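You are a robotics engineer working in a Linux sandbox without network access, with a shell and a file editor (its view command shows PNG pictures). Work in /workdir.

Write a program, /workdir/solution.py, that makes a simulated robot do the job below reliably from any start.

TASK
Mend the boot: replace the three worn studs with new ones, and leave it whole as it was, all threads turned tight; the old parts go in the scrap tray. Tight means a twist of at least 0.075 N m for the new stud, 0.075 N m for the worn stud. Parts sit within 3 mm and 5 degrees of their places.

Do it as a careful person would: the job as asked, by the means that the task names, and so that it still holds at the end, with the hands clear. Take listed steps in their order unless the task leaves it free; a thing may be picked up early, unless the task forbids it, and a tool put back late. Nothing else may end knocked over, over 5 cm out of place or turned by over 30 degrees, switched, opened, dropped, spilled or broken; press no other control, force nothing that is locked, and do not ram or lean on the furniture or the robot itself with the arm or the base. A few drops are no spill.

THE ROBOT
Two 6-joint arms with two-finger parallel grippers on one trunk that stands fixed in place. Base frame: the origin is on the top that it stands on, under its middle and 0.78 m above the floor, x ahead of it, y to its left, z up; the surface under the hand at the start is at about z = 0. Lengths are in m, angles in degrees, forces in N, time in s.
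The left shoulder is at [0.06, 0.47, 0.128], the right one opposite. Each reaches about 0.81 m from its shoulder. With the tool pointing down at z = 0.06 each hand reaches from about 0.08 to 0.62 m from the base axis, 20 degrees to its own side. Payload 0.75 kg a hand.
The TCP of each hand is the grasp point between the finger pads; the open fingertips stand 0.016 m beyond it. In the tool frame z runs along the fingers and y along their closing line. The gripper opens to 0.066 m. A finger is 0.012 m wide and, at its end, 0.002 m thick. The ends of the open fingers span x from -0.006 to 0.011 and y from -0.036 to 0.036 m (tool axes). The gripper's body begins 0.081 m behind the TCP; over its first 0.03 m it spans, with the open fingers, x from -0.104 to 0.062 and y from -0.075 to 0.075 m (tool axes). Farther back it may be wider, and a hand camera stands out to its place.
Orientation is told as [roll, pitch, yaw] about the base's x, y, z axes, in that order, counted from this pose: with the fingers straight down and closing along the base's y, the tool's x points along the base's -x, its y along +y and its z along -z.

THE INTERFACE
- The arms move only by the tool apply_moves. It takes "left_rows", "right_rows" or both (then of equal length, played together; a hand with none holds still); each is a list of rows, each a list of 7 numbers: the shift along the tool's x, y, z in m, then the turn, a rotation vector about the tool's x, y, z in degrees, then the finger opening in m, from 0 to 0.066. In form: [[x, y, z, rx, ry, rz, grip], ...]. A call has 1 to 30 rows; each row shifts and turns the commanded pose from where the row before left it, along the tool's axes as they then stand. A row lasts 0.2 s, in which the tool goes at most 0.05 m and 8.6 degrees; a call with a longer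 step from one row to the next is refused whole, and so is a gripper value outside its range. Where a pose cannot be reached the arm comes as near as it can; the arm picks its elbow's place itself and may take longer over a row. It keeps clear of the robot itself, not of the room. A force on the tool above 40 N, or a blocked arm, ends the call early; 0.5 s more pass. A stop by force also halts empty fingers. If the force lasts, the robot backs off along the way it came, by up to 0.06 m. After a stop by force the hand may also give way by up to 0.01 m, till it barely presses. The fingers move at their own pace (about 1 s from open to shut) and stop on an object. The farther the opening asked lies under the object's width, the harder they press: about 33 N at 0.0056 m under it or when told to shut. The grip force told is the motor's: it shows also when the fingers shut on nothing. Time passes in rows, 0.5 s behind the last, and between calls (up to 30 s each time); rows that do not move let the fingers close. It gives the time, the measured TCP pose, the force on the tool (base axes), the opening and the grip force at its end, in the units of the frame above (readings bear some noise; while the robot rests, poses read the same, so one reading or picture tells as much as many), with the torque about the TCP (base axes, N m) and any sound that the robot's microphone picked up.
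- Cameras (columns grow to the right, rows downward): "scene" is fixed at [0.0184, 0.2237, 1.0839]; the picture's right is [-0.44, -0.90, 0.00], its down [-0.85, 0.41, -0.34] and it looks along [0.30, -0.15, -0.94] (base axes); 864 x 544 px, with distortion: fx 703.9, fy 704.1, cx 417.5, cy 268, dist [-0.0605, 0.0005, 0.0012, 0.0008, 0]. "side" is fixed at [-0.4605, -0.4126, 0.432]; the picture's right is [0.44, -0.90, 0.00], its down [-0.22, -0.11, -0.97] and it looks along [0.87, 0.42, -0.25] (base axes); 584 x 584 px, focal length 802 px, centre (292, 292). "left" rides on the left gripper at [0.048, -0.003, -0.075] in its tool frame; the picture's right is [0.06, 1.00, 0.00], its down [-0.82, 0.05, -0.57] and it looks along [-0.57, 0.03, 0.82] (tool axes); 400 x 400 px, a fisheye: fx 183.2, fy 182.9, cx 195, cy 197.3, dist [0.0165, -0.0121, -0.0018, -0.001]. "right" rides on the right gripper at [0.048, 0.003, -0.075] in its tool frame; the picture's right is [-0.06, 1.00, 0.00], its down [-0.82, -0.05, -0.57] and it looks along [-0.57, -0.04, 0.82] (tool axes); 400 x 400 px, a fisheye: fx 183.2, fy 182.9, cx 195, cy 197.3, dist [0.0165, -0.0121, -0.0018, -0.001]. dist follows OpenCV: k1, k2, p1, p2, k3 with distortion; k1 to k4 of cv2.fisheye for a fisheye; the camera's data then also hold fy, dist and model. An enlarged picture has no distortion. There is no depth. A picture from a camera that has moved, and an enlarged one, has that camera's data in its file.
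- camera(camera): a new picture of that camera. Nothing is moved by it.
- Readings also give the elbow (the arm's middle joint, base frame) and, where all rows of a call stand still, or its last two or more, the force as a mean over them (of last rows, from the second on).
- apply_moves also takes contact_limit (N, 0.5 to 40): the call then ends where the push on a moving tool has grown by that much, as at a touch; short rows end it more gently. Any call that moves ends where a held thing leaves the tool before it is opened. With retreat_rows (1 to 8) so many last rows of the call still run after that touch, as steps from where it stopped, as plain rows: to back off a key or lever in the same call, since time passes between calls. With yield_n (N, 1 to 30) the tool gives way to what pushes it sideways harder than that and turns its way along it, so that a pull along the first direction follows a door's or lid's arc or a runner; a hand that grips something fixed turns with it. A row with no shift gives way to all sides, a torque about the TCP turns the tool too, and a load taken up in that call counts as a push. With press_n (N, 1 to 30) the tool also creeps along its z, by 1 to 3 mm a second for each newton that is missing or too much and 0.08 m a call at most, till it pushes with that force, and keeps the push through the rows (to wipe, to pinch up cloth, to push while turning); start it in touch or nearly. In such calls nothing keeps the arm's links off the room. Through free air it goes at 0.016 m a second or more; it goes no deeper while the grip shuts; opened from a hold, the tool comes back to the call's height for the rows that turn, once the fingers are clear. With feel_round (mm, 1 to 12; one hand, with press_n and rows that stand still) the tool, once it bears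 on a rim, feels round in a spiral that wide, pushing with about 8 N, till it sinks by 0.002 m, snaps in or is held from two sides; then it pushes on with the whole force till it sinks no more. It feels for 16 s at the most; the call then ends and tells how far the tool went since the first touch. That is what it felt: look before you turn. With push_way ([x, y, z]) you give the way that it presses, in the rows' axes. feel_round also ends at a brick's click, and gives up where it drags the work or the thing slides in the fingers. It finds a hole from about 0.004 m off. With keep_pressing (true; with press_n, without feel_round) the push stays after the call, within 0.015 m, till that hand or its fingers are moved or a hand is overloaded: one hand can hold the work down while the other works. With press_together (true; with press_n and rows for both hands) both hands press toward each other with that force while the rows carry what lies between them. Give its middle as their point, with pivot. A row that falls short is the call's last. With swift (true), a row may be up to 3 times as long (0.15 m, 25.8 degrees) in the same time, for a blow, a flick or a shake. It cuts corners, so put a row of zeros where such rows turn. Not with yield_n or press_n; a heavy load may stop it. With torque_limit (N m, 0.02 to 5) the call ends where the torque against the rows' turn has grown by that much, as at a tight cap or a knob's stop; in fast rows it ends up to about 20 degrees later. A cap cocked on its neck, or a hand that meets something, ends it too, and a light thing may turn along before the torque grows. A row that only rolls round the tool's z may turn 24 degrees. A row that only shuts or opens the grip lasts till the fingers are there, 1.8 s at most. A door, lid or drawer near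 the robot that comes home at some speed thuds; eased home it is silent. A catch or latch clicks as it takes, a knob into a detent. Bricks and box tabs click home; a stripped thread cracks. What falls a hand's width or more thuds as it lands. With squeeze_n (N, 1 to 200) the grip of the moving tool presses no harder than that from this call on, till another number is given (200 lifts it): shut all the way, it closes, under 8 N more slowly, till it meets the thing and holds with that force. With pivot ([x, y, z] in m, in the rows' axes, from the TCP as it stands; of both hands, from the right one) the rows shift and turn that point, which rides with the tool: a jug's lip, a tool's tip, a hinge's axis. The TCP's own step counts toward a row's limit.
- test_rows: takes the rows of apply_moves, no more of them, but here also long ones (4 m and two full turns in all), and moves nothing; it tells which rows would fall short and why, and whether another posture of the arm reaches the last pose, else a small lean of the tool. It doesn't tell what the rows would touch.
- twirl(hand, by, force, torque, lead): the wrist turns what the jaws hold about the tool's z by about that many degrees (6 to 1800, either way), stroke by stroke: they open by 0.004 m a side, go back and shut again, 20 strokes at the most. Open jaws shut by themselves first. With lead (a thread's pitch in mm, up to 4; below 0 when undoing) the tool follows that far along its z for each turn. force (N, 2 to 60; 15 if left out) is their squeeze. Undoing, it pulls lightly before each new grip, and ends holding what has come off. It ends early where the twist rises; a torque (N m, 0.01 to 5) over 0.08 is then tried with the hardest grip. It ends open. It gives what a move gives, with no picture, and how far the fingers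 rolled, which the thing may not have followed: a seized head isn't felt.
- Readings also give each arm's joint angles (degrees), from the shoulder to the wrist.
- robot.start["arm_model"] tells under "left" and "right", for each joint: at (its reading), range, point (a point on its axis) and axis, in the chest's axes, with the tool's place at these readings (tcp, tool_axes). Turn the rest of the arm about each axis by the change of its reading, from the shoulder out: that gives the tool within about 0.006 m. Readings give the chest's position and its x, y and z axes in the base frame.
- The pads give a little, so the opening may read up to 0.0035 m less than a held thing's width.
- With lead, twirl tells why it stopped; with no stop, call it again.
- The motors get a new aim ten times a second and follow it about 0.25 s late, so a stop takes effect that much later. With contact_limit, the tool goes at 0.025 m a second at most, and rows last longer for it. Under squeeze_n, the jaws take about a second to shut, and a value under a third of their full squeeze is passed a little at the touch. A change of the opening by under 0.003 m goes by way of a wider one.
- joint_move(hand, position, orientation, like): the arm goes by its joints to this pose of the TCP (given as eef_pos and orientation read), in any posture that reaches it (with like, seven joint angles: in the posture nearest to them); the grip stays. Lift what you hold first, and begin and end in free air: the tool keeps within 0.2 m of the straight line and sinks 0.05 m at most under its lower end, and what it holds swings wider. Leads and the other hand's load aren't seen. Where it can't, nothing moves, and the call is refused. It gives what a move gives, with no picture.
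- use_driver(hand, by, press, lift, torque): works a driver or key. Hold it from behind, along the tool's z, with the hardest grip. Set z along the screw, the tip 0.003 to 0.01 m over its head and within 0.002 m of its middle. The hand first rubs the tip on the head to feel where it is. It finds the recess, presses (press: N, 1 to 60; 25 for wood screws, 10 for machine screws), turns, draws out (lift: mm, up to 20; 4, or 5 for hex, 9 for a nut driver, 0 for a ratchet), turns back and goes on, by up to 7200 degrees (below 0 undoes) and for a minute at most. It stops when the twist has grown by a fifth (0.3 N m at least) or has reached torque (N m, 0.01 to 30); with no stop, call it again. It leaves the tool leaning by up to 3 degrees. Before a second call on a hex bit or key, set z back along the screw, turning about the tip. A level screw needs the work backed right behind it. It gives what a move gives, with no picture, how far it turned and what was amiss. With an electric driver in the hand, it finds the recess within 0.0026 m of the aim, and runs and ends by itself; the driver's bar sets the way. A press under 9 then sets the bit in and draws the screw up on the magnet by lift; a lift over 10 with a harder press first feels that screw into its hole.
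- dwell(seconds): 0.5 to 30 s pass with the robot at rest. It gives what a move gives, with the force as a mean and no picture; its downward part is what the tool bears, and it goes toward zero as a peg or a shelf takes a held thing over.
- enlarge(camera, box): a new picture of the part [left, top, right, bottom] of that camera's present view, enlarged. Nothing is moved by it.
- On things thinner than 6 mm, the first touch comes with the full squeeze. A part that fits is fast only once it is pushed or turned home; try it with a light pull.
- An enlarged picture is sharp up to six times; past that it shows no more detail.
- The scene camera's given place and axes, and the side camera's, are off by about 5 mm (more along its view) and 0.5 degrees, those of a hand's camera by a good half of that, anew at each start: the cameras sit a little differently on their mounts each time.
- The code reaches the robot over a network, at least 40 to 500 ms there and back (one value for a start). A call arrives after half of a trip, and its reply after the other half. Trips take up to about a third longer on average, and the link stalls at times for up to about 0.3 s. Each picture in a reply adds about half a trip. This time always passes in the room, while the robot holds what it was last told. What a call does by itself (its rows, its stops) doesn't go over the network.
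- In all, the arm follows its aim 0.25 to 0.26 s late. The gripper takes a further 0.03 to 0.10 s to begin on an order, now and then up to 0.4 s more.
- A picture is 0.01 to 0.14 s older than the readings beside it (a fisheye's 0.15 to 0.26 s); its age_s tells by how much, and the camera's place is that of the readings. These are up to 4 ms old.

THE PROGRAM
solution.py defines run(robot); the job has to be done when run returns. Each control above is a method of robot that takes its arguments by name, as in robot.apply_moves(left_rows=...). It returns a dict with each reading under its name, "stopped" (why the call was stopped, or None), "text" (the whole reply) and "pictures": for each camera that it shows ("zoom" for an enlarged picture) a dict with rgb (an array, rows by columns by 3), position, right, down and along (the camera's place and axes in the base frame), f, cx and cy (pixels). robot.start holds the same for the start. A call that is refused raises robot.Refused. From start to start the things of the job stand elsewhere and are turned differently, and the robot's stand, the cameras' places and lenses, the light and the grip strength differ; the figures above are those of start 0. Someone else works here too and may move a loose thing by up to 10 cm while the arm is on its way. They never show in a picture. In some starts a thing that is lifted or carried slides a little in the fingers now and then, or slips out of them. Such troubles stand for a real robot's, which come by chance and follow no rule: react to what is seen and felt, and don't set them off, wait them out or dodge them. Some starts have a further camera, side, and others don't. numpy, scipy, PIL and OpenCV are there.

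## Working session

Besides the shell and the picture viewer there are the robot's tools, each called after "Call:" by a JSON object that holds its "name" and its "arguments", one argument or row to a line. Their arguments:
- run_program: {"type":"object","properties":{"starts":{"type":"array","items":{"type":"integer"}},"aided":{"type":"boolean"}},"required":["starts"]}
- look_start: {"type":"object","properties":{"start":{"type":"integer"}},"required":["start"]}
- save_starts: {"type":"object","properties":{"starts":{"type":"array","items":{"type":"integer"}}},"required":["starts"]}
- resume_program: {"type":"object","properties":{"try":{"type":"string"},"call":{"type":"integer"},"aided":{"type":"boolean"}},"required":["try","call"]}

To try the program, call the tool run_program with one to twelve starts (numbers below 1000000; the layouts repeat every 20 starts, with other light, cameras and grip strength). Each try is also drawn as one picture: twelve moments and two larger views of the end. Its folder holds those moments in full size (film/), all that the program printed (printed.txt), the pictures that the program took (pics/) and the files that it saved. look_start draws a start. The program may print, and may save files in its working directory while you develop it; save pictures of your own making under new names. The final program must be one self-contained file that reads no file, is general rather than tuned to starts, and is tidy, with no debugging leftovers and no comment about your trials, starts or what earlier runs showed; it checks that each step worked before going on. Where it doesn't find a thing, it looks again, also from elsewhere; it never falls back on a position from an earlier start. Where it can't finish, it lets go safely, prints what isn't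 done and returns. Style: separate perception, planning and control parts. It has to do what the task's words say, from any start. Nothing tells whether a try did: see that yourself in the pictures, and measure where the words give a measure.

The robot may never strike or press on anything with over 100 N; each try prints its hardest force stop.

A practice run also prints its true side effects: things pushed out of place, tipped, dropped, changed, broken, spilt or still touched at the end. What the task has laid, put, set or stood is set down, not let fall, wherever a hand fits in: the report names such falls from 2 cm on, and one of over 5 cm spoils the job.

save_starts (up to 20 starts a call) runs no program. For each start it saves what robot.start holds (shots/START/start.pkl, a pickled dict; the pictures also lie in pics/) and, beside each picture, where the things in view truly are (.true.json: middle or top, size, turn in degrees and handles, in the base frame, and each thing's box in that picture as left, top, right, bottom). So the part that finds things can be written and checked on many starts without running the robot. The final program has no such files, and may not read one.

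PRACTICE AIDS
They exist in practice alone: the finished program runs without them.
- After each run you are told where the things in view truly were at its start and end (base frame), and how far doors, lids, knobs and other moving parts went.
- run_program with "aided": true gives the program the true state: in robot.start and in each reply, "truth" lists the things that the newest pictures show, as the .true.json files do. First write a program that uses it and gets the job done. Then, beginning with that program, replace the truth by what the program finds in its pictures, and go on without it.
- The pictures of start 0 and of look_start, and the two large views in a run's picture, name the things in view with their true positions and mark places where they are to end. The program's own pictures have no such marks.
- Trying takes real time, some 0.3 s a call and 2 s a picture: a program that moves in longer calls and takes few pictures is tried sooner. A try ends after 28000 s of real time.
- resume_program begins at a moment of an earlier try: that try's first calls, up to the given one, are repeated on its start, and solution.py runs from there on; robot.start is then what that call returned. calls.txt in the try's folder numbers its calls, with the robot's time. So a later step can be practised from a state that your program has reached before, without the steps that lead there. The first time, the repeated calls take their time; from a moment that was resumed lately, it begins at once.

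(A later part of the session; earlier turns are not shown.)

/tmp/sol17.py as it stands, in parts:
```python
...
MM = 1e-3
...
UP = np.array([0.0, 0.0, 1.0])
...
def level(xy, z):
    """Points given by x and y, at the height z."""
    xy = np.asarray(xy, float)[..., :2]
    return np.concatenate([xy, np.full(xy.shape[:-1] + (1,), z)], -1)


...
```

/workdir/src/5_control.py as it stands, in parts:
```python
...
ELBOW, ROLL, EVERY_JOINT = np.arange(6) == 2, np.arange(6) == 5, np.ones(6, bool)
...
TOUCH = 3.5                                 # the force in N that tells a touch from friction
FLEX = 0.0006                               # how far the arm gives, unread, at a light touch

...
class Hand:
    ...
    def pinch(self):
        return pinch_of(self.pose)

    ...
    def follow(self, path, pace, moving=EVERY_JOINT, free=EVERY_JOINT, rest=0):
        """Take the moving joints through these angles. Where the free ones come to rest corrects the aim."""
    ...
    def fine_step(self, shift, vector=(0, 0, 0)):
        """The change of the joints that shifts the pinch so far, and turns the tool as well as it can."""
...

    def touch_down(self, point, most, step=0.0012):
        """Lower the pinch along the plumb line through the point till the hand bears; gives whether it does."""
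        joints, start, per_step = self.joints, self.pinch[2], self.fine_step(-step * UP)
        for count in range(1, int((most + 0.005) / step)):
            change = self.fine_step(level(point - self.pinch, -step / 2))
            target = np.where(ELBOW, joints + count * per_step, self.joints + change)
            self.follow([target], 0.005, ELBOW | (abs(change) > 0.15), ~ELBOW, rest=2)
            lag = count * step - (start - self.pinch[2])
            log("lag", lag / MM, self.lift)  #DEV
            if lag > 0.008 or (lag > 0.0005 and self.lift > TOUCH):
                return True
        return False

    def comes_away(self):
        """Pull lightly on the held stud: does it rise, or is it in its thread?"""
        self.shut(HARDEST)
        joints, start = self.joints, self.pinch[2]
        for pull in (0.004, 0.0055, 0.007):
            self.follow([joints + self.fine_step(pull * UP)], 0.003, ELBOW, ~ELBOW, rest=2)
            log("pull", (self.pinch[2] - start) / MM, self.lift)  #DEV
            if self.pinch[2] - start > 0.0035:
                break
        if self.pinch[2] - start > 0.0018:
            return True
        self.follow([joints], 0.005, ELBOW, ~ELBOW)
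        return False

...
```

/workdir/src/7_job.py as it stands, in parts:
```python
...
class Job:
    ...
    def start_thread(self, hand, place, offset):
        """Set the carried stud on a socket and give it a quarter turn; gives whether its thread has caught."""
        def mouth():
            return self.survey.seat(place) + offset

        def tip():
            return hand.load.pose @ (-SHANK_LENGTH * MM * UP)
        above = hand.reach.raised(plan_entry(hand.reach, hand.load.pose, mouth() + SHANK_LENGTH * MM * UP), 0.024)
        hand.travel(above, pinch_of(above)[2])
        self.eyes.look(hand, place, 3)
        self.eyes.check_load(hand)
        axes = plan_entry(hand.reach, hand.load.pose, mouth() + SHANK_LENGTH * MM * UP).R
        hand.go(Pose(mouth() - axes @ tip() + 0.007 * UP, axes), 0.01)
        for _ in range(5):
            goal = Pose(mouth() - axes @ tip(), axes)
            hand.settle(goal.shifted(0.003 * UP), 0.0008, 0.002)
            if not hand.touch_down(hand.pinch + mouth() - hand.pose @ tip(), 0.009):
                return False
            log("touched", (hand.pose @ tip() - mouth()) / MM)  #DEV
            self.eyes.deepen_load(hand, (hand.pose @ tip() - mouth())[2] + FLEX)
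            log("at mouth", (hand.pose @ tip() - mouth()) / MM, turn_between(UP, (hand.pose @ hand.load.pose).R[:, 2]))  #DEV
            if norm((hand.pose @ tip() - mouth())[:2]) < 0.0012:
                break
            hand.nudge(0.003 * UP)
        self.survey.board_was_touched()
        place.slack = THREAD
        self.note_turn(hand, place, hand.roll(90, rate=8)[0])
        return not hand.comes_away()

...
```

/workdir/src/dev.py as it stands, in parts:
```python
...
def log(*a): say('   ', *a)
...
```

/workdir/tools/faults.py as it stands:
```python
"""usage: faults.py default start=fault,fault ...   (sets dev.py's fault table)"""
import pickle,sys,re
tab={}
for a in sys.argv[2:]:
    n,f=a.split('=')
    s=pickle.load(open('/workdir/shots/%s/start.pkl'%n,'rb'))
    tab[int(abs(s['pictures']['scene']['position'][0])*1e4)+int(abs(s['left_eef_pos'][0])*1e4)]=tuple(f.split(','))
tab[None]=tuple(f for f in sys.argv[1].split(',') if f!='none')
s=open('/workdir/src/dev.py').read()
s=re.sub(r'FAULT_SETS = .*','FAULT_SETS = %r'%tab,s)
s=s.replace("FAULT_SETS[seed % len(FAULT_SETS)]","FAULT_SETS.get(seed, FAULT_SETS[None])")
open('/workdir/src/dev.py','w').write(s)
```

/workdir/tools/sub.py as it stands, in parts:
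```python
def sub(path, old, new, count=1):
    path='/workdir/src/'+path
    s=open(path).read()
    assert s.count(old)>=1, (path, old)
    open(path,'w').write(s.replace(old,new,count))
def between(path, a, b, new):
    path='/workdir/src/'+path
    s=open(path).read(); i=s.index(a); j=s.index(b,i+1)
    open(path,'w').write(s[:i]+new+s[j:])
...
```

```bash
cd /workdir && PYTHONPATH=tools python3 - <<'E'
from sub import *
between(C, "    def touch_down(self, point, most, step=0.0012):", "    def comes_away(self):", '''    def touch_down(self, point, most, step=0.0012):
        """Lower the pinch along the plumb line through the point till the hand bears; gives whether it does.

        A touch shows as a force or, where friction hides that, by how far the hand lags behind its command.
        """
        joints, start, per_step = self.joints, self.pinch[2], self.fine_step(-step * UP)
        sent, least_lag = 0, 0.0
        while start - self.pinch[2] < most:
            sent += 1
            change = self.fine_step(level(point - self.pinch, -step / 2))
            target = np.where(ELBOW, joints + sent * per_step, self.joints + change)
            self.follow([target], 0.005, ELBOW | (abs(change) > 0.15), ~ELBOW, rest=2)
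            lag = sent * step - (start - self.pinch[2])
            least_lag = min(least_lag, lag)
            log("lag", lag / MM, self.lift)  #DEV
            if lag > least_lag + STALL or (lag > 0.0005 and self.lift > TOUCH):
                return True
        return False

''')
sub(C, "FLEX = 0.0006 ", "STALL = 0.0085                              # the lag that does so\nFLEX = 0.0006 ")
sub(J, "hand.pose @ tip(), 0.009):", "hand.pose @ tip(), 0.014):")
E
sed -n 1,16p src/5_control.py; grep -n "def touch_down" -A24 src/5_control.py; cat tools/sub.py; cat build.sh; python3 tools/faults.py none; sh build.sh dev
```

```text
# ======================================================================================
# Control
# ======================================================================================

WIDE, ASIDE, AJAR, SHUT = 0.066, 0.033, 0.025, 0.0          # finger openings; at ASIDE they pass round a stud
ON_CAP, ON_FLATS, ON_CORNERS = 0.0145, 0.0168, 0.0181       # the widest openings read on these parts of a stud
FIRM, HARDEST = 20, 200                     # squeeze in N
STROKE_END = 150                            # the wrist rolls between these readings, either way
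ELBOW, ROLL, EVERY_JOINT = np.arange(6) == 2, np.arange(6) == 5, np.ones(6, bool)
FRICTION_BAND = np.array([0.2, 0.85, 0.25, 0.2, 0.25, 0])   # how far each joint trails its command
LEFT_ALONE = np.array([0.3, np.inf, 0, 0, 0, 0])            # errors of a joint that the others make up for
TOUCH = 3.5                                 # the force in N that tells a touch from friction
STALL = 0.0085                              # the lag that does so
FLEX = 0.0006                               # how far the arm gives, unread, at a light touch


175:    def touch_down(self, point, most, step=0.0012):
176-        """Lower the pinch along the plumb line through the point till the hand bears; gives whether it does.
177-
178-        A touch shows as a force or, where friction hides that, by how far the hand lags behind its command.
179-        """
180-        joints, start, per_step = self.joints, self.pinch[2], self.fine_step(-step * UP)
181-        sent, least_lag = 0, 0.0
182-        while start - self.pinch[2] < most:
183-            sent += 1
184-            change = self.fine_step(level(point - self.pinch, -step / 2))
185-            target = np.where(ELBOW, joints + sent * per_step, self.joints + change)
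186-            self.follow([target], 0.005, ELBOW | (abs(change) > 0.15), ~ELBOW, rest=2)
187-            lag = sent * step - (start - self.pinch[2])
188-            least_lag = min(least_lag, lag)
189-            log("lag", lag / MM, self.lift)  #DEV
190-            if lag > least_lag + STALL or (lag > 0.0005 and self.lift > TOUCH):
191-                return True
192-        return False
193-
194-    def comes_away(self):
195-        """Pull lightly on the held stud: does it rise, or is it in its thread?"""
196-        self.shut(HARDEST)
197-        joints, start = self.joints, self.pinch[2]
198-        for pull in (0.004, 0.0055, 0.007):
199-            self.follow([joints + self.fine_step(pull * UP)], 0.003, ELBOW, ~ELBOW, rest=2)
def sub(path, old, new, count=1):
    path='/workdir/src/'+path
    s=open(path).read()
    assert s.count(old)>=1, (path, old)
    open(path,'w').write(s.replace(old,new,count))
def between(path, a, b, new):
    path='/workdir/src/'+path
    s=open(path).read(); i=s.index(a); j=s.index(b,i+1)
    open(path,'w').write(s[:i]+new+s[j:])
G,P,E,N,C,L,J='1_geometry.py 2_perception.py 3_estimation.py 4_planning.py 5_control.py 6_looking.py 7_job.py'.split()
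#!/bin/sh
# usage: build.sh dev|final [out]
cd /workdir
out=${2:-solution.py}
if [ "$1" = final ]; then cat src/[0-9]_*.py | grep -v '#DEV' > $out; else cat src/[0-9]_*.py src/dev.py > $out; fi
python3 -m py_compile $out && wc -l $out
1972 solution.py
```

```bash
cd /workdir && cat src/2_perception.py
```

```text
# ======================================================================================
# Perception
# ======================================================================================

# The parts, in mm. A stud's origin lies on its axis, on the face that seats.
HEX_RADIUS, HEX_HEIGHT, SHANK_LENGTH, PITCH = 9.6, 9.6, 6.0, 1.0
CAPS = {"new": (7.8, 5.3, 7.8), "worn": (7.75, 6.8, 2.0)}      # lower radius, upper radius, height
BOSS_RADIUS, INSERT_RADIUS = 9.85, 4.75
# Edges of the left or right finger, from its pad: the tip, and the two that run back from it.
FINGER_EDGES = [((8.43, 0, 16.5), (-1.16, 0, 16.6)), ((-1.16, 0, 16.6), (-8.28, 2.03, -3.5)),
                ((8.43, 2.7, 16.5), (12.07, 10.8, -1.5))]
# Colours, by the logarithms of red over green and of green over blue.
COLOURS = {"red": lambda rg, gb: (rg - gb > 0.27) & (gb > -0.2),
           "blue": lambda rg, gb: (rg + gb < -0.27) & (gb < -0.1),
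           "yellow": lambda rg, gb: (gb > 0.58) & (abs(rg - 0.25) < 0.3)}
# Colour, and the ranges of width and length.
THINGS = {"sole": ("red", (0.05, 0.16), (0.18, 0.40)), "rack": ("blue", (0.025, 0.07), (0.08, 0.22)),
          "tray": ("yellow", (0.06, 0.115), (0.09, 0.155))}


class View:
    """A picture with the pose of its camera, by default the pose that came with it."""

    def __init__(self, picture, pose=None):
        self.picture = picture
        self.rgb = picture["rgb"]
        self.size = np.array(self.rgb.shape[1::-1])
        self.focal = np.array([picture["f"], picture.get("fy", picture["f"])])
        self.centre = np.array([picture["cx"], picture["cy"]]) - 0.5
        self.pose = pose or Pose(np.array(picture["position"], float),
                                 orthonormal([picture[k] for k in ("right", "down", "along")]))

    def pixels(self, points):
        d = (points - self.pose.p) @ self.pose.R
        k = self.picture.get("dist")
        if self.picture.get("model") == "fisheye":
            t = np.arctan2(norm(d[..., :2]), d[..., 2])
            q = unit(d[..., :2]) * (t * np.polyval([*k[3::-1], 1], t * t))[..., None]
        else:
            q = d[..., :2] / np.maximum(d[..., 2:], 1e-6)
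            if k is not None:
                x, y = np.moveaxis(np.clip(q, -1.5, 1.5), -1, 0)
                r2 = x * x + y * y
                q = q * np.polyval([k[4], k[1], k[0], 1], r2)[..., None] + np.stack(
                    [2 * k[2] * x * y + k[3] * (r2 + 2 * x * x), k[2] * (r2 + 2 * y * y) + 2 * k[3] * x * y], -1)
        return q * self.focal + self.centre

    def shows(self, points, margin=2):
        u = self.pixels(points)
        ahead = unit(points - self.pose.p) @ self.pose.R[:, 2] > 0.42
        return ahead & (u > margin).all(-1) & (u < self.size - 1 - margin).all(-1)

    def colours(self, points):
        u = self.pixels(points).astype(np.float32)
        return cv2.remap(self.rgb, u[..., 0], u[..., 1], cv2.INTER_CUBIC, borderMode=cv2.BORDER_REPLICATE)

    def box(self, points, margin):
        """The part of the picture to enlarge so that it holds the points with a margin round them."""
        points = np.atleast_2d(points)
        u = self.pixels(points)
        half = np.ptp(u, axis=0) / 2 + self.focal * margin / norm(points - self.pose.p).min()
        half = np.clip(half, self.size.min() / 12, self.size / 2)
        middle = np.clip((u.min(0) + u.max(0)) / 2, half, self.size - half)
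        return [int(v) for v in (*(middle - half), *(middle + half))]


def meet_level(origin, direction, z):
    return origin + direction * (z - origin[2]) / direction[..., 2:]


# ---- Coloured things -----------------------------------------------------------------

def colour_ratios(rgb):
    red, green, blue = np.log(np.moveaxis(rgb, -1, 0) + 4.0)
    return red - green, green - blue


class TopView:
    """A picture redrawn as a map of the level plane through a point."""

    def __init__(self, view, middle, half, step=0.002):
        self.step, self.z = step, middle[2]
        self.origin = middle[:2] - half
        n = int(2 * half / step) + 1
        points = self.points(np.stack(np.meshgrid(np.arange(n), np.arange(n)), -1))
        self.seen = view.shows(points)
        self.rgb = view.colours(points)

    def points(self, cells):
        return level(self.origin + np.asarray(cells) * self.step, self.z)

    def cells(self, points):
        return (np.asarray(points)[..., :2] - self.origin) / self.step

    def mask(self, colour):
        rgb = cv2.GaussianBlur(self.rgb, (0, 0), 0.7)
        return (COLOURS[colour](*colour_ratios(rgb)) & (rgb.max(-1) > 25) & self.seen).astype(np.uint8)

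    def blobs(self, colour, width, length):
        """Outlines of that colour whose width and length lie in these ranges."""
        mask = cv2.morphologyEx(self.mask(colour), cv2.MORPH_CLOSE, np.ones((3, 3), np.uint8))
        mask = cv2.morphologyEx(mask, cv2.MORPH_OPEN, np.ones((3, 3), np.uint8))
        outlines, _ = cv2.findContours(mask, cv2.RETR_EXTERNAL, cv2.CHAIN_APPROX_NONE)
        found = []
        for outline in outlines:
            box = cv2.minAreaRect(outline)
            short, long = np.sort(box[1]) * self.step
            if width[0] < short < width[1] and length[0] < long < length[1] \
                    and cv2.contourArea(outline) > 0.55 * box[1][0] * box[1][1]:
                found.append(Blob(self.points(cv2.convexHull(outline)[:, 0]), self.points(cv2.boxPoints(box))))
        return found


@dataclass
class Blob:
    outline: np.ndarray
    corners: np.ndarray

    @property
    def middle(self):
        return self.corners.mean(0)

    def depth_of(self, points):
        """How far the points lie inside the outline, seen from above (below zero: outside)."""
        outline = (self.outline[:, :2] / MM).astype(np.float32)
        return np.array([cv2.pointPolygonTest(outline, (float(x), float(y)), True)
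                         for x, y in np.atleast_2d(points)[:, :2] / MM]) * MM


def find_thing(view, name, near):
    """The outline of the sole, the rack or the tray that lies nearest to a point, in that point's plane."""
    return min(TopView(view, near, 0.4).blobs(*THINGS[name]), key=lambda blob: norm(blob.middle - near), default=None)


def free_spots(view, tray, overhang):
    """Points well inside the tray, also when shifted by the overhang, each with the free room round it."""
    top = TopView(view, tray.middle, 0.07)
    room = cv2.distanceTransform(top.mask("yellow"), cv2.DIST_L2, 3) * top.step
    cells = np.array(list(itertools.product(range(0, len(room), 5), repeat=2)))
    for shift in (0, overhang):
        cells = cells[tray.depth_of(top.points(cells) + shift) > 0.027]
    return [(top.points(cell), room[cell[1], cell[0]]) for cell in cells]


# ---- Studs and sockets, by their outlines --------------------------------------------

def circle(radius, z, count, start=0.0):
    a = start + np.arange(count) * 2 * np.pi / count
    return (np.stack([radius * np.cos(a), radius * np.sin(a), np.full(count, float(z))], 1),
            np.stack([-np.sin(a), np.cos(a), 0 * a], 1))


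def line(a, b, count):
    a, b = np.asarray(a, float), np.asarray(b, float)
    return a + (b - a) * (np.arange(count)[:, None] + 0.5) / count, np.tile(unit(b - a), (count, 1))


def hidden_by_cone(points, eye, r0, z0, r1, z1, sides):
    """Which points a many-sided cone stump hides from the eye."""
    a = (np.arange(sides) + 0.5) * 2 * np.pi / sides
    inner = np.cos(np.pi / sides)
    slope = (r0 - r1) * inner / (z1 - z0)
    normals = np.vstack([np.stack([np.cos(a), np.sin(a), np.full(sides, slope)], 1), UP, -UP])
    offsets = np.r_[np.full(sides, r0 * inner + slope * z0), z1, -z0]
    rate = unit(eye - points) @ normals.T
    t = (offsets - points @ normals.T) / np.where(abs(rate) < 1e-9, 1e-9, rate)
    return np.where(rate < 0, t, 0).max(1).clip(0) < np.where(rate >= 0, t, 1e9).min(1)


def edges_of(kind, eye, on_boss):
    """Points and tangents of the edges that an eye sees of a stud or socket, in its own frame, in mm."""
    parts = [circle(BOSS_RADIUS, 0, 40)] if on_boss else []
    if kind == "socket":
        parts.append(circle(INSERT_RADIUS, 0, 40))
        return tuple(np.vstack(column) for column in zip(*parts))
    r0, r1, height = CAPS[kind]
    top = HEX_HEIGHT + height
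    corners, _ = circle(HEX_RADIUS, HEX_HEIGHT, 6)
    down = -HEX_HEIGHT * UP
    for a, b in zip(corners, np.roll(corners, 1, 0)):
        parts += [line(a, b, 8), line(a, a + down, 6), line(a + down, b + down, 6)]
    parts.append(circle(r1, top, 32))
    grazing = (r0 - (r0 - r1) / height * (eye[2] - HEX_HEIGHT)) / max(norm(eye[:2]), 1e-9)
    if abs(grazing) < 0.97:
        for a in np.arctan2(eye[1], eye[0]) + np.arccos(grazing) * np.array([1, -1]):
            out = np.array([np.cos(a), np.sin(a), 0])
            parts.append(line(r0 * out + HEX_HEIGHT * UP, r1 * out + top * UP, max(2, int(height))))
    points, tangents = (np.vstack(column) for column in zip(*parts))
    hidden = (hidden_by_cone(points, eye, HEX_RADIUS - 0.1, 0, HEX_RADIUS - 0.1, HEX_HEIGHT - 0.05, 6)
              | hidden_by_cone(points, eye, r0 - 0.1, HEX_HEIGHT - 0.1, r1 - 0.1, top - 0.05, 24))
    return points[~hidden], tangents[~hidden]


def height_of(kind):
    return (HEX_HEIGHT + CAPS[kind][2]) * MM


def mark_of(kind):
    """The point of a stud or socket whose bearing the pictures give best, from its seat."""
    return UP * (HEX_HEIGHT + CAPS[kind][2] / 2) * MM if kind in CAPS else 0 * UP


def pixels_per_mm(view, point):
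    across = unit(np.cross(point - view.pose.p, view.pose.R[:, 1]))
    return norm(view.pixels(point + across * MM) - view.pixels(point))


class Patch:
    """The surroundings of a point, redrawn as if the camera looked right at it, with their edges."""

    def __init__(self, view, point, half_mm, scale):
        self.eye, self.scale = view.pose.p, scale                 # scale: pixels per mm
        self.distance = norm(point - self.eye)
        z = unit(point - self.eye)
        x = unit(np.cross(view.pose.R[:, 1], z))
        self.axes = np.column_stack([x, np.cross(z, x), z])
        self.focal, self.half = scale * self.distance / MM, int(half_mm * scale)
        self.grain = scale / pixels_per_mm(view, point)           # size of a picture's pixel here
        steps = np.arange(-self.half, self.half + 1)
        points = self.eye + self.ray(np.stack(np.meshgrid(steps, steps), -1))
        self.rgb, seen = view.colours(points), view.shows(points)
        smooth = cv2.GaussianBlur(np.sqrt(self.rgb.astype(np.float32) + 8), (0, 0), max(0.8, 0.5 * self.grain))
        gx, gy = (cv2.Sobel(smooth, -1, *order) / 8 * seen[..., None] for order in ((1, 0), (0, 1)))
        self.tensor = [(gx * gx).sum(2), (gx * gy).sum(2), (gy * gy).sum(2)]
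        contrast = np.sqrt(self.tensor[0] + self.tensor[2])[seen]
        self.faint = (np.percentile(contrast, 75) if seen.any() else 1) + 1e-3
        self.maps = {}

    def ray(self, offset):
        """Direction of the pixel that lies so far from the middle."""
        offset = np.asarray(offset) / self.focal
        return unit(np.concatenate([offset, np.ones_like(offset[..., :1])], -1)) @ self.axes.T

    def offsets(self, points):
        d = (points - self.eye) @ self.axes
        return self.focal * d[..., :2] / d[..., 2:]

    def draw(self, pose, points, tangents):
        """Edge points (mm, in the pose's frame) as places and normals in the patch, and which were kept."""
        u = self.offsets(pose @ (points * MM))
        along = self.offsets(pose @ ((points + 0.1 * tangents) * MM)) - u
        kept = norm(along) > 0.025 * self.scale
        return u[kept], unit(along[kept])[:, ::-1] * [-1, 1], kept

    def agreement(self, tensor, normal):
        """Near 1 where a clear edge has this normal, below 0 where one runs across it."""
        xx, xy, yy = tensor
        across = xx * normal[..., 0] ** 2 + 2 * xy * normal[..., 0] * normal[..., 1] + yy * normal[..., 1] ** 2
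        contrast = np.sqrt(xx + yy)
        return (2 * across - xx - yy) / (contrast + 1e-6) / (contrast + self.faint)

    def sample(self, u):
        return [map_coordinates(t, [u[..., 1] + self.half, u[..., 0] + self.half], order=1) for t in self.tensor]

    def search(self, u, normals, reach):
        """The mean agreement of an outline, for each shift of up to so many pixels."""
        total = np.zeros((2 * reach + 1, 2 * reach + 1), np.float32)
        bins = np.round(np.arctan2(normals[:, 1], normals[:, 0]) / np.pi * 12).astype(int) % 12
        for (x, y), k in zip(np.round(u).astype(int) + self.half, bins):
            if k not in self.maps:
                a = k * np.pi / 12
                self.maps[k] = self.agreement(self.tensor, np.array([np.cos(a), np.sin(a)])).astype(np.float32)
            if min(x, y) >= reach and max(x, y) + reach <= 2 * self.half:
                total += self.maps[k][y - reach:y + reach + 1, x - reach:x + reach + 1]
        return total / len(u)

    def nearest_edges(self, u, normals, reach):
        """For each point, how far along its normal the best edge lies, and how good that is."""
        steps = np.linspace(-reach, reach, int(4 * reach) * 2 + 1)
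        tensor = self.sample(u[:, None] + steps[None, :, None] * normals[:, None])
        agree = self.agreement(tensor, normals[:, None])
        height = np.sqrt(tensor[0] + tensor[2]) * np.clip(agree, 0, 1)
        ridge = (height[:, 1:-1] > height[:, :-2]) & (height[:, 1:-1] >= height[:, 2:])
        merit = np.where(ridge, agree[:, 1:-1] * np.exp(-0.5 * (steps[1:-1] / reach) ** 2), 0)
        best = merit.argmax(1) + 1
        a, b, c = (height[np.arange(len(u)), best + k] for k in (-1, 0, 1))
        fine = np.clip(0.5 * (a - c) / np.minimum(a - 2 * b + c, -1e-9), -1, 1)
        return steps[best] + (steps[1] - steps[0]) * fine, merit.max(1).clip(0)


def peaks(scores, least, apart, count):
    """The best separate maxima of a search, as (score, shift)."""
    rows, columns = np.nonzero((scores >= cv2.dilate(scores, np.ones((apart, apart)))) & (scores > least))
    best = np.argsort(-scores[rows, columns])[:count]
    return [(scores[rows[k], columns[k]], np.array([columns[k], rows[k]]) - len(scores) // 2) for k in best]


@dataclass
class Sighting:
    kind: str
    pose: Pose          # of the seat, at the distance that the outline's size gives
    score: float

    @property
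    def mark(self):
        return self.pose @ mark_of(self.kind)

    @property
    def yaw(self):
        return np.arctan2(self.pose.R[1, 0], self.pose.R[0, 0]) / RAD % 60


def locate(view, guess, kind, on_boss, window_mm, spins=(0,), size_spread=0.015, tilt_spread=0.05):
    """Fit the outline of a stud or socket near a guessed pose, first trying it at each of the spins."""
    mark = mark_of(kind)
    native = pixels_per_mm(view, guess @ mark)
    patch = Patch(view, guess @ mark, 22 + window_mm, float(np.clip(1.5 * native, 2.5, 6)))

    def outline(pose):
        points, tangents = edges_of(kind, pose.inverse() @ patch.eye / MM, on_boss)
        u, normals, kept = patch.draw(pose, points, tangents)
        return u, normals, points[kept] * MM

    starts = []
    for spin in spins:
        pose = guess @ Pose.about(mark, spin * UP)
        scores = patch.search(*outline(pose)[:2], int(window_mm * patch.scale))
        starts += [(score, shift, pose.R) for score, shift in peaks(scores, -1, 3, 1)]
    _, shift, R = max(starts, key=lambda start: start[0])

    state = np.r_[shift, np.zeros(4)]           # shift in the patch, growth, turn about its own axes
    noise = max(0.2, 0.25 / native) * patch.scale
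    prior = np.r_[0.01, 0.01, (noise / np.array([size_spread, tilt_spread, tilt_spread, 8])) ** 2]

    def pose_of(x):
        axes = R @ turn(x[3:])
        return Pose(patch.eye + patch.ray(x[:2]) * patch.distance / (1 + x[2]) - axes @ mark, axes)

    for step in range(6):
        pose = pose_of(state)
        u, normals, points = outline(pose)
        reach = max(0.9, 0.9 / native) if step < 3 else max(0.6, 0.7 / native)
        gap, quality = patch.nearest_edges(u, normals, reach * patch.scale)
        slopes = np.column_stack([((patch.offsets(pose_of(state + 0.01 * e) @ points) - u) * normals).sum(1) / 0.01
                                  for e in np.eye(6)])
        change = np.zeros(6)
        for _ in range(4):
            weight = quality / (1 + ((gap - slopes @ change) / noise) ** 2)
            change = np.linalg.solve(slopes.T @ (slopes * weight[:, None]) + np.diag(prior),
                                     slopes.T @ (weight * gap) - prior * state * [0, 0, 1, 1, 1, 0])
        state = state + change
    u, normals, _ = outline(pose_of(state))
    score = float(patch.agreement(patch.sample(u), normals).mean())
    debug_patch(patch, u, "%s %.2f s%.3f" % (kind, score, state[2]))  #DEV
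    return Sighting(kind, pose_of(state), score)


ANY_SPIN = tuple(np.arange(0, 60, 10.0))


def candidates(view, guess, kind, on_boss, window_mm, spins=(0,), count=5):
    """Roughly where such a thing may be within a wide window, as (score, direction from the camera)."""
    patch = Patch(view, guess @ mark_of(kind), 20 + window_mm, 1.5)
    scores = []
    for spin in spins:
        pose = Pose(guess.p, guess.R @ turn(spin * UP))
        u, normals, _ = patch.draw(pose, *edges_of(kind, pose.inverse() @ patch.eye / MM, on_boss))
        scores.append(patch.search(u, normals, int(1.5 * window_mm)))
    return [(score, patch.ray(shift)) for score, shift in peaks(np.max(scores, 0), 0.15, 13, count)]


def looks_worn(view, sighting):
    """Worn studs are brown all over, new ones are bare metal."""
    top = np.vstack([circle(radius, HEX_HEIGHT + 2, 24)[0] for radius in (2, 3.5, 5, 6.5, 7.5)]) * MM
    hue, saturation, _ = cv2.cvtColor(view.colours((sighting.pose @ top)[None]).astype(np.float32) / 255,
                                      cv2.COLOR_RGB2HSV)[0].T
    return np.mean((hue > 12) & (hue < 55) & (saturation > 0.2)) > 0.52


def merit(view, fit):
    return fit.score + 0.3 * (fit.kind == "socket" or looks_worn(view, fit) == (fit.kind == "worn"))


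def kind_at(view, seat, rise):
    """What stands at a seat of the boot: a new or a worn stud, or nothing but the socket. None if unclear."""
    fits = [locate(view, Pose(seat + rise, np.eye(3)), kind, False, 6, ANY_SPIN) for kind in CAPS]
    best = max(fits + [locate(view, Pose(seat, np.eye(3)), "socket", True, 6)], key=lambda fit: merit(view, fit))
    return best.kind if best.score > 0.3 else None


def scan(view, blob, kinds, on_boss, least=0.38):
    """All studs of these kinds that stand within a blob."""
    z, eye = blob.middle[2], view.pose.p
    low, high = blob.outline.min(0), blob.outline.max(0)
    tiles = [np.array([x, y, z]) for x in np.arange(low[0] + 0.03, high[0] + 0.03, 0.06)
             for y in np.arange(low[1] + 0.03, high[1] + 0.03, 0.06)]
    rough = [(score, meet_level(eye, ray, z + mark_of(kind)[2]) - mark_of(kind))
             for tile in tiles if blob.depth_of(tile)[0] > -0.045 for kind in kinds
             for score, ray in candidates(view, Pose(tile, np.eye(3)), kind, on_boss, 38, ANY_SPIN, 3)]
    tried, found = [], []
    for score, seat in sorted(rough, key=lambda r: -r[0]):
        if score < 0.7 * least or blob.depth_of(seat)[0] < -0.006 or not view.shows(seat, 15) \
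                or any(norm(seat - other) < 0.008 for other in tried):
            continue
        tried.append(seat)
        fits = [locate(view, Pose(seat, np.eye(3)), kind, on_boss, 6, ANY_SPIN, 0.06) for kind in kinds]
        found.append(max(fits, key=lambda fit: merit(view, fit)))
    kept = []
    for fit in sorted(found, key=lambda f: -f.score):
        place = meet_level(eye, fit.pose.p - eye, z)
        if fit.score > least and all(norm(place - other) > 0.02 for other, _ in kept):
            kept.append((place, fit))
    return [fit for _, fit in kept]


def locate_finger(view, opening, sign):
    """Where a finger shows in a view posed in the tool's frame: (its point, its direction, score)."""
    parts = [line(a, b, 14) for a, b in FINGER_EDGES]
    points, tangents = (np.vstack(column) * [1, sign, 1] for column in zip(*parts))
    pad = Pose(np.array([0, sign * opening / 2, 0]), np.eye(3))
    middle = pad @ (points.mean(0) * MM)
    patch = Patch(view, middle, 34, 4)
    u, normals, _ = patch.draw(pad, points, tangents)
    score, shift = peaks(patch.search(u, normals, 44), -1, 3, 1)[0]
    for _ in range(3):
        moved = pad.shifted(patch.eye + patch.ray(shift) * patch.distance - middle)
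        u, normals, _ = patch.draw(moved, points, tangents)
        gap, quality = patch.nearest_edges(u, normals, 3.0)
        weight = quality / (1 + gap ** 2)
        shift = shift + np.linalg.lstsq(normals * weight[:, None], gap * weight, rcond=None)[0]
    debug_patch(patch, u, "finger %.2f" % score)  #DEV
    return middle, patch.ray(shift), score
```

```bash
cd /workdir && cat src/3_estimation.py
```

```text
# ======================================================================================
# Estimation
# ======================================================================================

SIDES = ("left", "right")
JOINTS = [0, 1, 3, 4, 5, 6]                 # the joints that move, among the seven that are read
FINGERTIPS = 0.0165                         # how far they stand beyond the TCP
THREAD = 360 * SHANK_LENGTH / PITCH         # the angle from a thread's first catch to its seat
BENCH = np.array([0.35, 0.0, 0.0])          # the middle of what both hands can reach
ROUGH_LEVELS = {True: 0.138, False: 0.025}  # heights at which seats on the boot and in the rack are first sought


def read_joints(reading, side):
    return np.array(reading[side + "_joint angles"], float)[JOINTS]


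class Chain:
    """An arm as its model describes it."""

    def __init__(self, start, side):
        model, chest = start["arm_model"][side], np.array(start["chest position"])
        self.zero = np.array(model["at"])[JOINTS]
        self.points = np.array(model["point"])[JOINTS] + chest
        self.axes = unit(np.array(model["axis"], float)[JOINTS])
        self.tool = Pose(np.array(model["tcp"]) + chest, orthonormal(model["tool_axes"]))
        _, self.shoulder, elbow, _, wrist, _ = self.points
        self.span = norm(elbow - self.shoulder) + norm(wrist - elbow)
        self.hand_length = norm(self.tool.p - wrist)
        self.roll_sign = np.sign(self.axes[5] @ self.tool.R[:, 2])

    def forward(self, joints):
        """The tool's pose, and a point and the direction of each joint's axis."""
        moved, points, axes = Pose(np.zeros(3), np.eye(3)), [], []
        for point, axis, angle in zip(self.points, self.axes, joints - self.zero):
            points.append(moved @ point)
            axes.append(moved.R @ axis)
            moved = moved @ Pose.about(point, axis * angle)
        return moved @ self.tool, np.array(points), np.array(axes)

    def inverse(self, goal, joints):
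        """The joint angles near the given ones that put the tool at the goal."""
        for _ in range(30):
            tool, points, axes = self.forward(joints)
            error = np.r_[goal.p - tool.p, 0.2 * RAD * turn_vector(goal.R @ tool.R.T)]
            if norm(error) < 1e-5:
                break
            slopes = RAD * np.vstack([np.cross(axes, tool.p - points).T, 0.2 * axes.T])
            step = np.linalg.solve(slopes.T @ slopes + 1e-9 * np.eye(6), slopes.T @ error)
            joints = joints + step * min(1, 15 / abs(step).max())
            joints[2] = max(joints[2], 15)      # the elbow is never quite straight
        return joints

    @staticmethod
    def loads(points, axes):
        """Roughly the torque of the links' weight about each joint."""
        masses = np.array([(points[1] + points[2]) / 2, (points[2] + points[4]) / 2, points[5]])
        return np.array([7.5 * (np.cross(masses[first:] - point, -UP) @ axis).sum()
                         for point, axis, first in zip(points, axes, (0, 0, 1, 2, 2, 2))])


@dataclass(eq=False)
class Place:
    """A seat on the boot or in the rack. Its kind is what stands there: new, worn, socket or None."""
    kind: str
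    on_boot: bool
    yaw: float
    slots: np.ndarray
    slack: float = 0.0          # the angle by which its stud is undone
    begun: bool = False         # work on it has begun and is not finished

    @property
    def rise(self):
        return UP * PITCH * MM * np.clip(self.slack, 0, THREAD) / 360 * (self.kind in CAPS)

    @property
    def mark(self):
        return mark_of(self.kind) + self.rise

    @property
    def on_boss(self):
        return self.on_boot and self.rise[2] < MM


@dataclass
class Bearing:
    mark: np.ndarray
    ray: np.ndarray             # in the camera's axes
    spread: float
    distance: float = None


@dataclass
class Look:
    side: str                   # a hand, or None for the scene camera
    joints: np.ndarray
    read: Pose
    own: np.ndarray             # slots of the error that this look has to itself
    board: np.ndarray           # slots of the board's shift at its time
    bearings: dict = field(default_factory=dict)


class Survey:
    """One least-squares estimate of where the seats are and of how arms and cameras misread their poses.

    An arm's readings err by an offset and a bending under load in each joint, and its camera sits
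    askew on its mount. The board may be nudged whenever a hand has worked on it.
    """

    def __init__(self, start):
        self.value, self.prior, self.spread = np.zeros(0), np.zeros(0), np.zeros(0)
        self.covariance = np.zeros((0, 0))
        self.looks, self.fixes, self.last_look = [], [], {}
        self.chains = {side: Chain(start, side) for side in SIDES}
        self.mounts = {side: read_tool(start, side).inverse() @ View(start["pictures"][side]).pose for side in SIDES}
        self.offsets = {side: self.unknown(0, [1, 1.5, 1.5, 2.5, 2.5, 3.5]) for side in SIDES}
        self.bending = {side: self.unknown(0, [0.01, 0.25, 0.3, 0.6, 0.6, 0.01]) for side in SIDES}
        self.askew = {side: self.unknown(0, [0.003] * 3 + [0.35] * 3) for side in SIDES}
        self.scene = self.unknown(0, [0.006] * 3 + [0.5] * 3)
        self.size_bias = self.unknown(0, [0.004])
        self.levels = {}
        self.board = self.unknown(0, [1e-5, 1e-5, 1e-3])

    def unknown(self, prior, spread):
        """Add unknowns and give their slots."""
        count, prior = len(spread), np.broadcast_to(prior, len(spread))
        self.value, self.prior = np.r_[self.value, prior], np.r_[self.prior, prior]
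        self.spread = np.r_[self.spread, spread]
        self.covariance = np.pad(self.covariance, (0, count))
        self.covariance[-count:, -count:] = np.diag(np.square(spread))
        return np.arange(len(self.value) - count, len(self.value))

    # ---- The seats

    def add_place(self, kind, on_boot, yaw, seat):
        if on_boot not in self.levels:
            self.levels[on_boot] = self.unknown(seat[2], [0.012])
        xy = (self.board_pose(self.board).inverse() @ seat)[:2]
        return Place(kind, on_boot, yaw, np.r_[self.unknown(xy, [0.05, 0.05]), self.levels[on_boot]])

    def board_was_touched(self):
        self.board = self.unknown(self.value[self.board], [0.0012, 0.0012, 0.3])

    def board_was_moved(self, motion):
        pose = motion @ self.board_pose(self.board)
        self.board = self.unknown([*(pose @ BENCH - BENCH)[:2], turn_vector(pose.R)[2]], [0.02, 0.02, 5])

    def board_pose(self, board):
        x, y, angle = self.value[board]
        return Pose.about(BENCH, angle * UP).shifted([x, y, 0])

    def height(self, on_boot):
        return self.value[self.levels[on_boot][0]] if on_boot in self.levels else ROUGH_LEVELS[on_boot]

    def seat(self, place, board=None):
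        return self.board_pose(self.board if board is None else board) @ self.value[place.slots]

    def stud_pose(self, place):
        return Pose(self.seat(place) + place.rise, turn(place.yaw * UP))

    # ---- The arms and cameras

    def misreading(self, side, joints):
        """The motion that takes the read pose of a tool to its true one, with the joints' axes and loads."""
        _, points, axes = self.chains[side].forward(joints)
        loads = Chain.loads(points, axes)
        errors = self.value[self.offsets[side]] + self.value[self.bending[side]] * loads
        motion = Pose(np.zeros(3), np.eye(3))
        for point, axis, error in zip(points, axes, errors):
            motion = motion @ Pose.about(point, axis * error)
        return motion, points, axes, loads

    def correction(self, side, joints):
        """The misreading, with what the hand's last look showed beyond it."""
        motion = self.misreading(side, joints)[0]
        if side not in self.last_look:
            return motion
        look = self.last_look[side]
        own = self.value[look.own]
        return Pose.about(look.read @ self.mounts[side].p, own[3:]).shifted(own[:3]) @ motion

    def mount(self, side):
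        """The pose of a hand's camera in its tool's frame."""
        askew = self.value[self.askew[side]]
        return Pose(self.mounts[side].p + askew[:3], turn(askew[3:]) @ self.mounts[side].R)

    def hand_look(self, side, reading):
        own = self.unknown(0, [0.0003] * 3 + [0.15] * 3)
        self.looks.append(Look(side, read_joints(reading, side), read_tool(reading, side), own, self.board))
        self.last_look[side] = self.looks[-1]
        return self.looks[-1]

    def forget(self, side):
        """Drop all that a hand's looks have told; a board that was moved before its first look misleads them."""
        self.looks = [look for look in self.looks if look.side != side]
        del self.last_look[side]
        self.solve()

    def scene_look(self, picture):
        self.looks.append(Look(None, None, View(picture).pose, self.scene, self.board))
        return self.looks[-1]

    def camera(self, look):
        """The true pose of a look's camera, and how its place and turn depend on the unknowns."""
        slopes = np.zeros((6, len(self.value)))
        slopes[:, look.own] = np.diag([1, 1, 1, RAD, RAD, RAD])
        pose = look.read
        if look.side:
            motion, points, axes, loads = self.misreading(look.side, look.joints)
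            mount = self.mount(look.side)
            pose = motion @ look.read @ mount
            by_joint = RAD * np.vstack([np.cross(axes, look.read @ mount.p - points).T, axes.T])
            slopes[:, self.offsets[look.side]] = by_joint
            slopes[:, self.bending[look.side]] = by_joint * loads
            slopes[:3, self.askew[look.side][:3]] = look.read.R
            slopes[3:, self.askew[look.side][3:]] = look.read.R * RAD
        own = self.value[look.own]
        return Pose(pose.p + own[:3], turn(own[3:]) @ pose.R), slopes

    def sight_line(self, look, camera, place, mark):
        """Direction and distance of a place's mark from the camera, and the slopes of both (log distance)."""
        pose, by_camera = camera
        seat = self.seat(place, look.board)
        distance, ray = norm(seat + mark - pose.p), unit(seat + mark - pose.p)
        apart = -by_camera[:3]
        board = self.board_pose(look.board)
        apart[:, place.slots] += board.R
        apart[:, look.board] += np.column_stack([*np.eye(3)[:2], RAD * np.cross(UP, seat - board @ BENCH)])
        return ray, distance, apart / distance + skew(ray) @ by_camera[3:], ray @ apart / distance

    def fix_mount(self, side, point, ray):
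        """Note that a hand's camera sees this point of the tool in this direction (tool frame)."""
        mount, slots = self.mount(side), self.askew[side]
        distance, expected = norm(point - mount.p), unit(point - mount.p)
        across = across_of(expected)
        slopes = np.hstack([-across / distance, across @ skew(expected) * RAD])
        spread = 0.00015 / distance
        self.fixes.append((slots, slopes / spread, (across @ ray + slopes @ self.value[slots]) / spread))

    def solve(self):
        for _ in range(3):
            rows, gaps = [np.diag(1 / self.spread)], [(self.prior - self.value) / self.spread]
            for slots, slopes, target in self.fixes:
                rows.append(np.zeros((len(slopes), len(self.value))))
                rows[-1][:, slots] = slopes
                gaps.append(target - slopes @ self.value[slots])
            trusted = sum(map(len, gaps))
            for look in filter(lambda look: look.bearings, self.looks):
                camera = self.camera(look)
                for place, seen in look.bearings.items():
                    ray, distance, by_ray, by_distance = self.sight_line(look, camera, place, seen.mark)
                    across = across_of(camera[0].R @ seen.ray)
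                    rows.append(across @ by_ray / seen.spread)
                    gaps.append(-across @ ray / seen.spread)
                    if seen.distance:
                        by_distance[self.size_bias] += 1
                        rows.append(by_distance[None] / 0.007)
                        gaps.append((np.log(seen.distance / distance) - self.value[self.size_bias]) / 0.007)
            A, b = np.vstack(rows) * self.spread, np.concatenate(gaps)
            weight = np.ones(len(b))
            for _ in range(5):          # bearings that fit badly count less and less
                normal = (A * weight[:, None]).T @ A
                step = np.linalg.solve(normal, A.T @ (weight * b))
                weight[trusted:] = 1 / (1 + ((b - A @ step)[trusted:] / 2.5) ** 2)
            self.value = self.value + step * self.spread
        self.covariance = np.linalg.inv(normal) * np.outer(self.spread, self.spread)


def across_of(direction):
    first = unit(np.cross(direction, np.eye(3)[abs(direction).argmin()]))
    return np.array([first, np.cross(direction, first)])


def board_motion(old, new, alike):
    """The smallest level motion that takes the most old points onto new ones that are alike (a table)."""
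    def cost(motion):
        moved = motion @ old
        gaps = np.where(alike, norm(moved[:, None] - new), np.inf).min(1)
        return np.minimum(gaps, 0.015).sum() + 0.02 * norm(moved - old).mean()
    motions = [Pose(np.zeros(3), np.eye(3))]
    for (a, b), (c, d) in itertools.product(itertools.combinations(old, 2), itertools.permutations(new, 2)):
        if abs(norm(b - a) - norm(d - c)) < 0.012 and np.dot(b - a, d - c) > 0:
            motions.append(Pose.about((a + b) / 2, turn_between(b - a, d - c)).shifted((c + d - a - b) / 2))
    return min(motions, key=cost)


def consistent_choice(options, covariance):
    """From (index, score, offset, spread) options pick at most one per index, such that all agree.

    The covariance is that of the offsets, two numbers per index.
    """
    best = (0, [])
    for seed in options:
        mean, cov, chosen, total, left = np.zeros(len(covariance)), covariance, [], 0, [seed]
        while left:
            gains = []
            for index, score, offset, spread in left:
                k = slice(2 * index, 2 * index + 2)
                weight = np.linalg.inv(cov[k, k] + spread ** 2 * np.eye(2))
                gains.append((40 * (score - 0.14) - (offset - mean[k]) @ weight @ (offset - mean[k]) / 2, k, weight))
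            pick = max(range(len(left)), key=lambda n: gains[n][0])
            gain, k, weight = gains[pick]
            if chosen and gain < 0:
                break
            chosen.append(left[pick])
            total += gain
            mean = mean + cov[:, k] @ weight @ (left[pick][2] - mean[k])
            cov = cov - cov[:, k] @ weight @ cov[k]
            left = [option for option in options if all(option[0] != other[0] for other in chosen)]
        best = max(best, (total, chosen), key=lambda entry: entry[0])
    return best[1]
```

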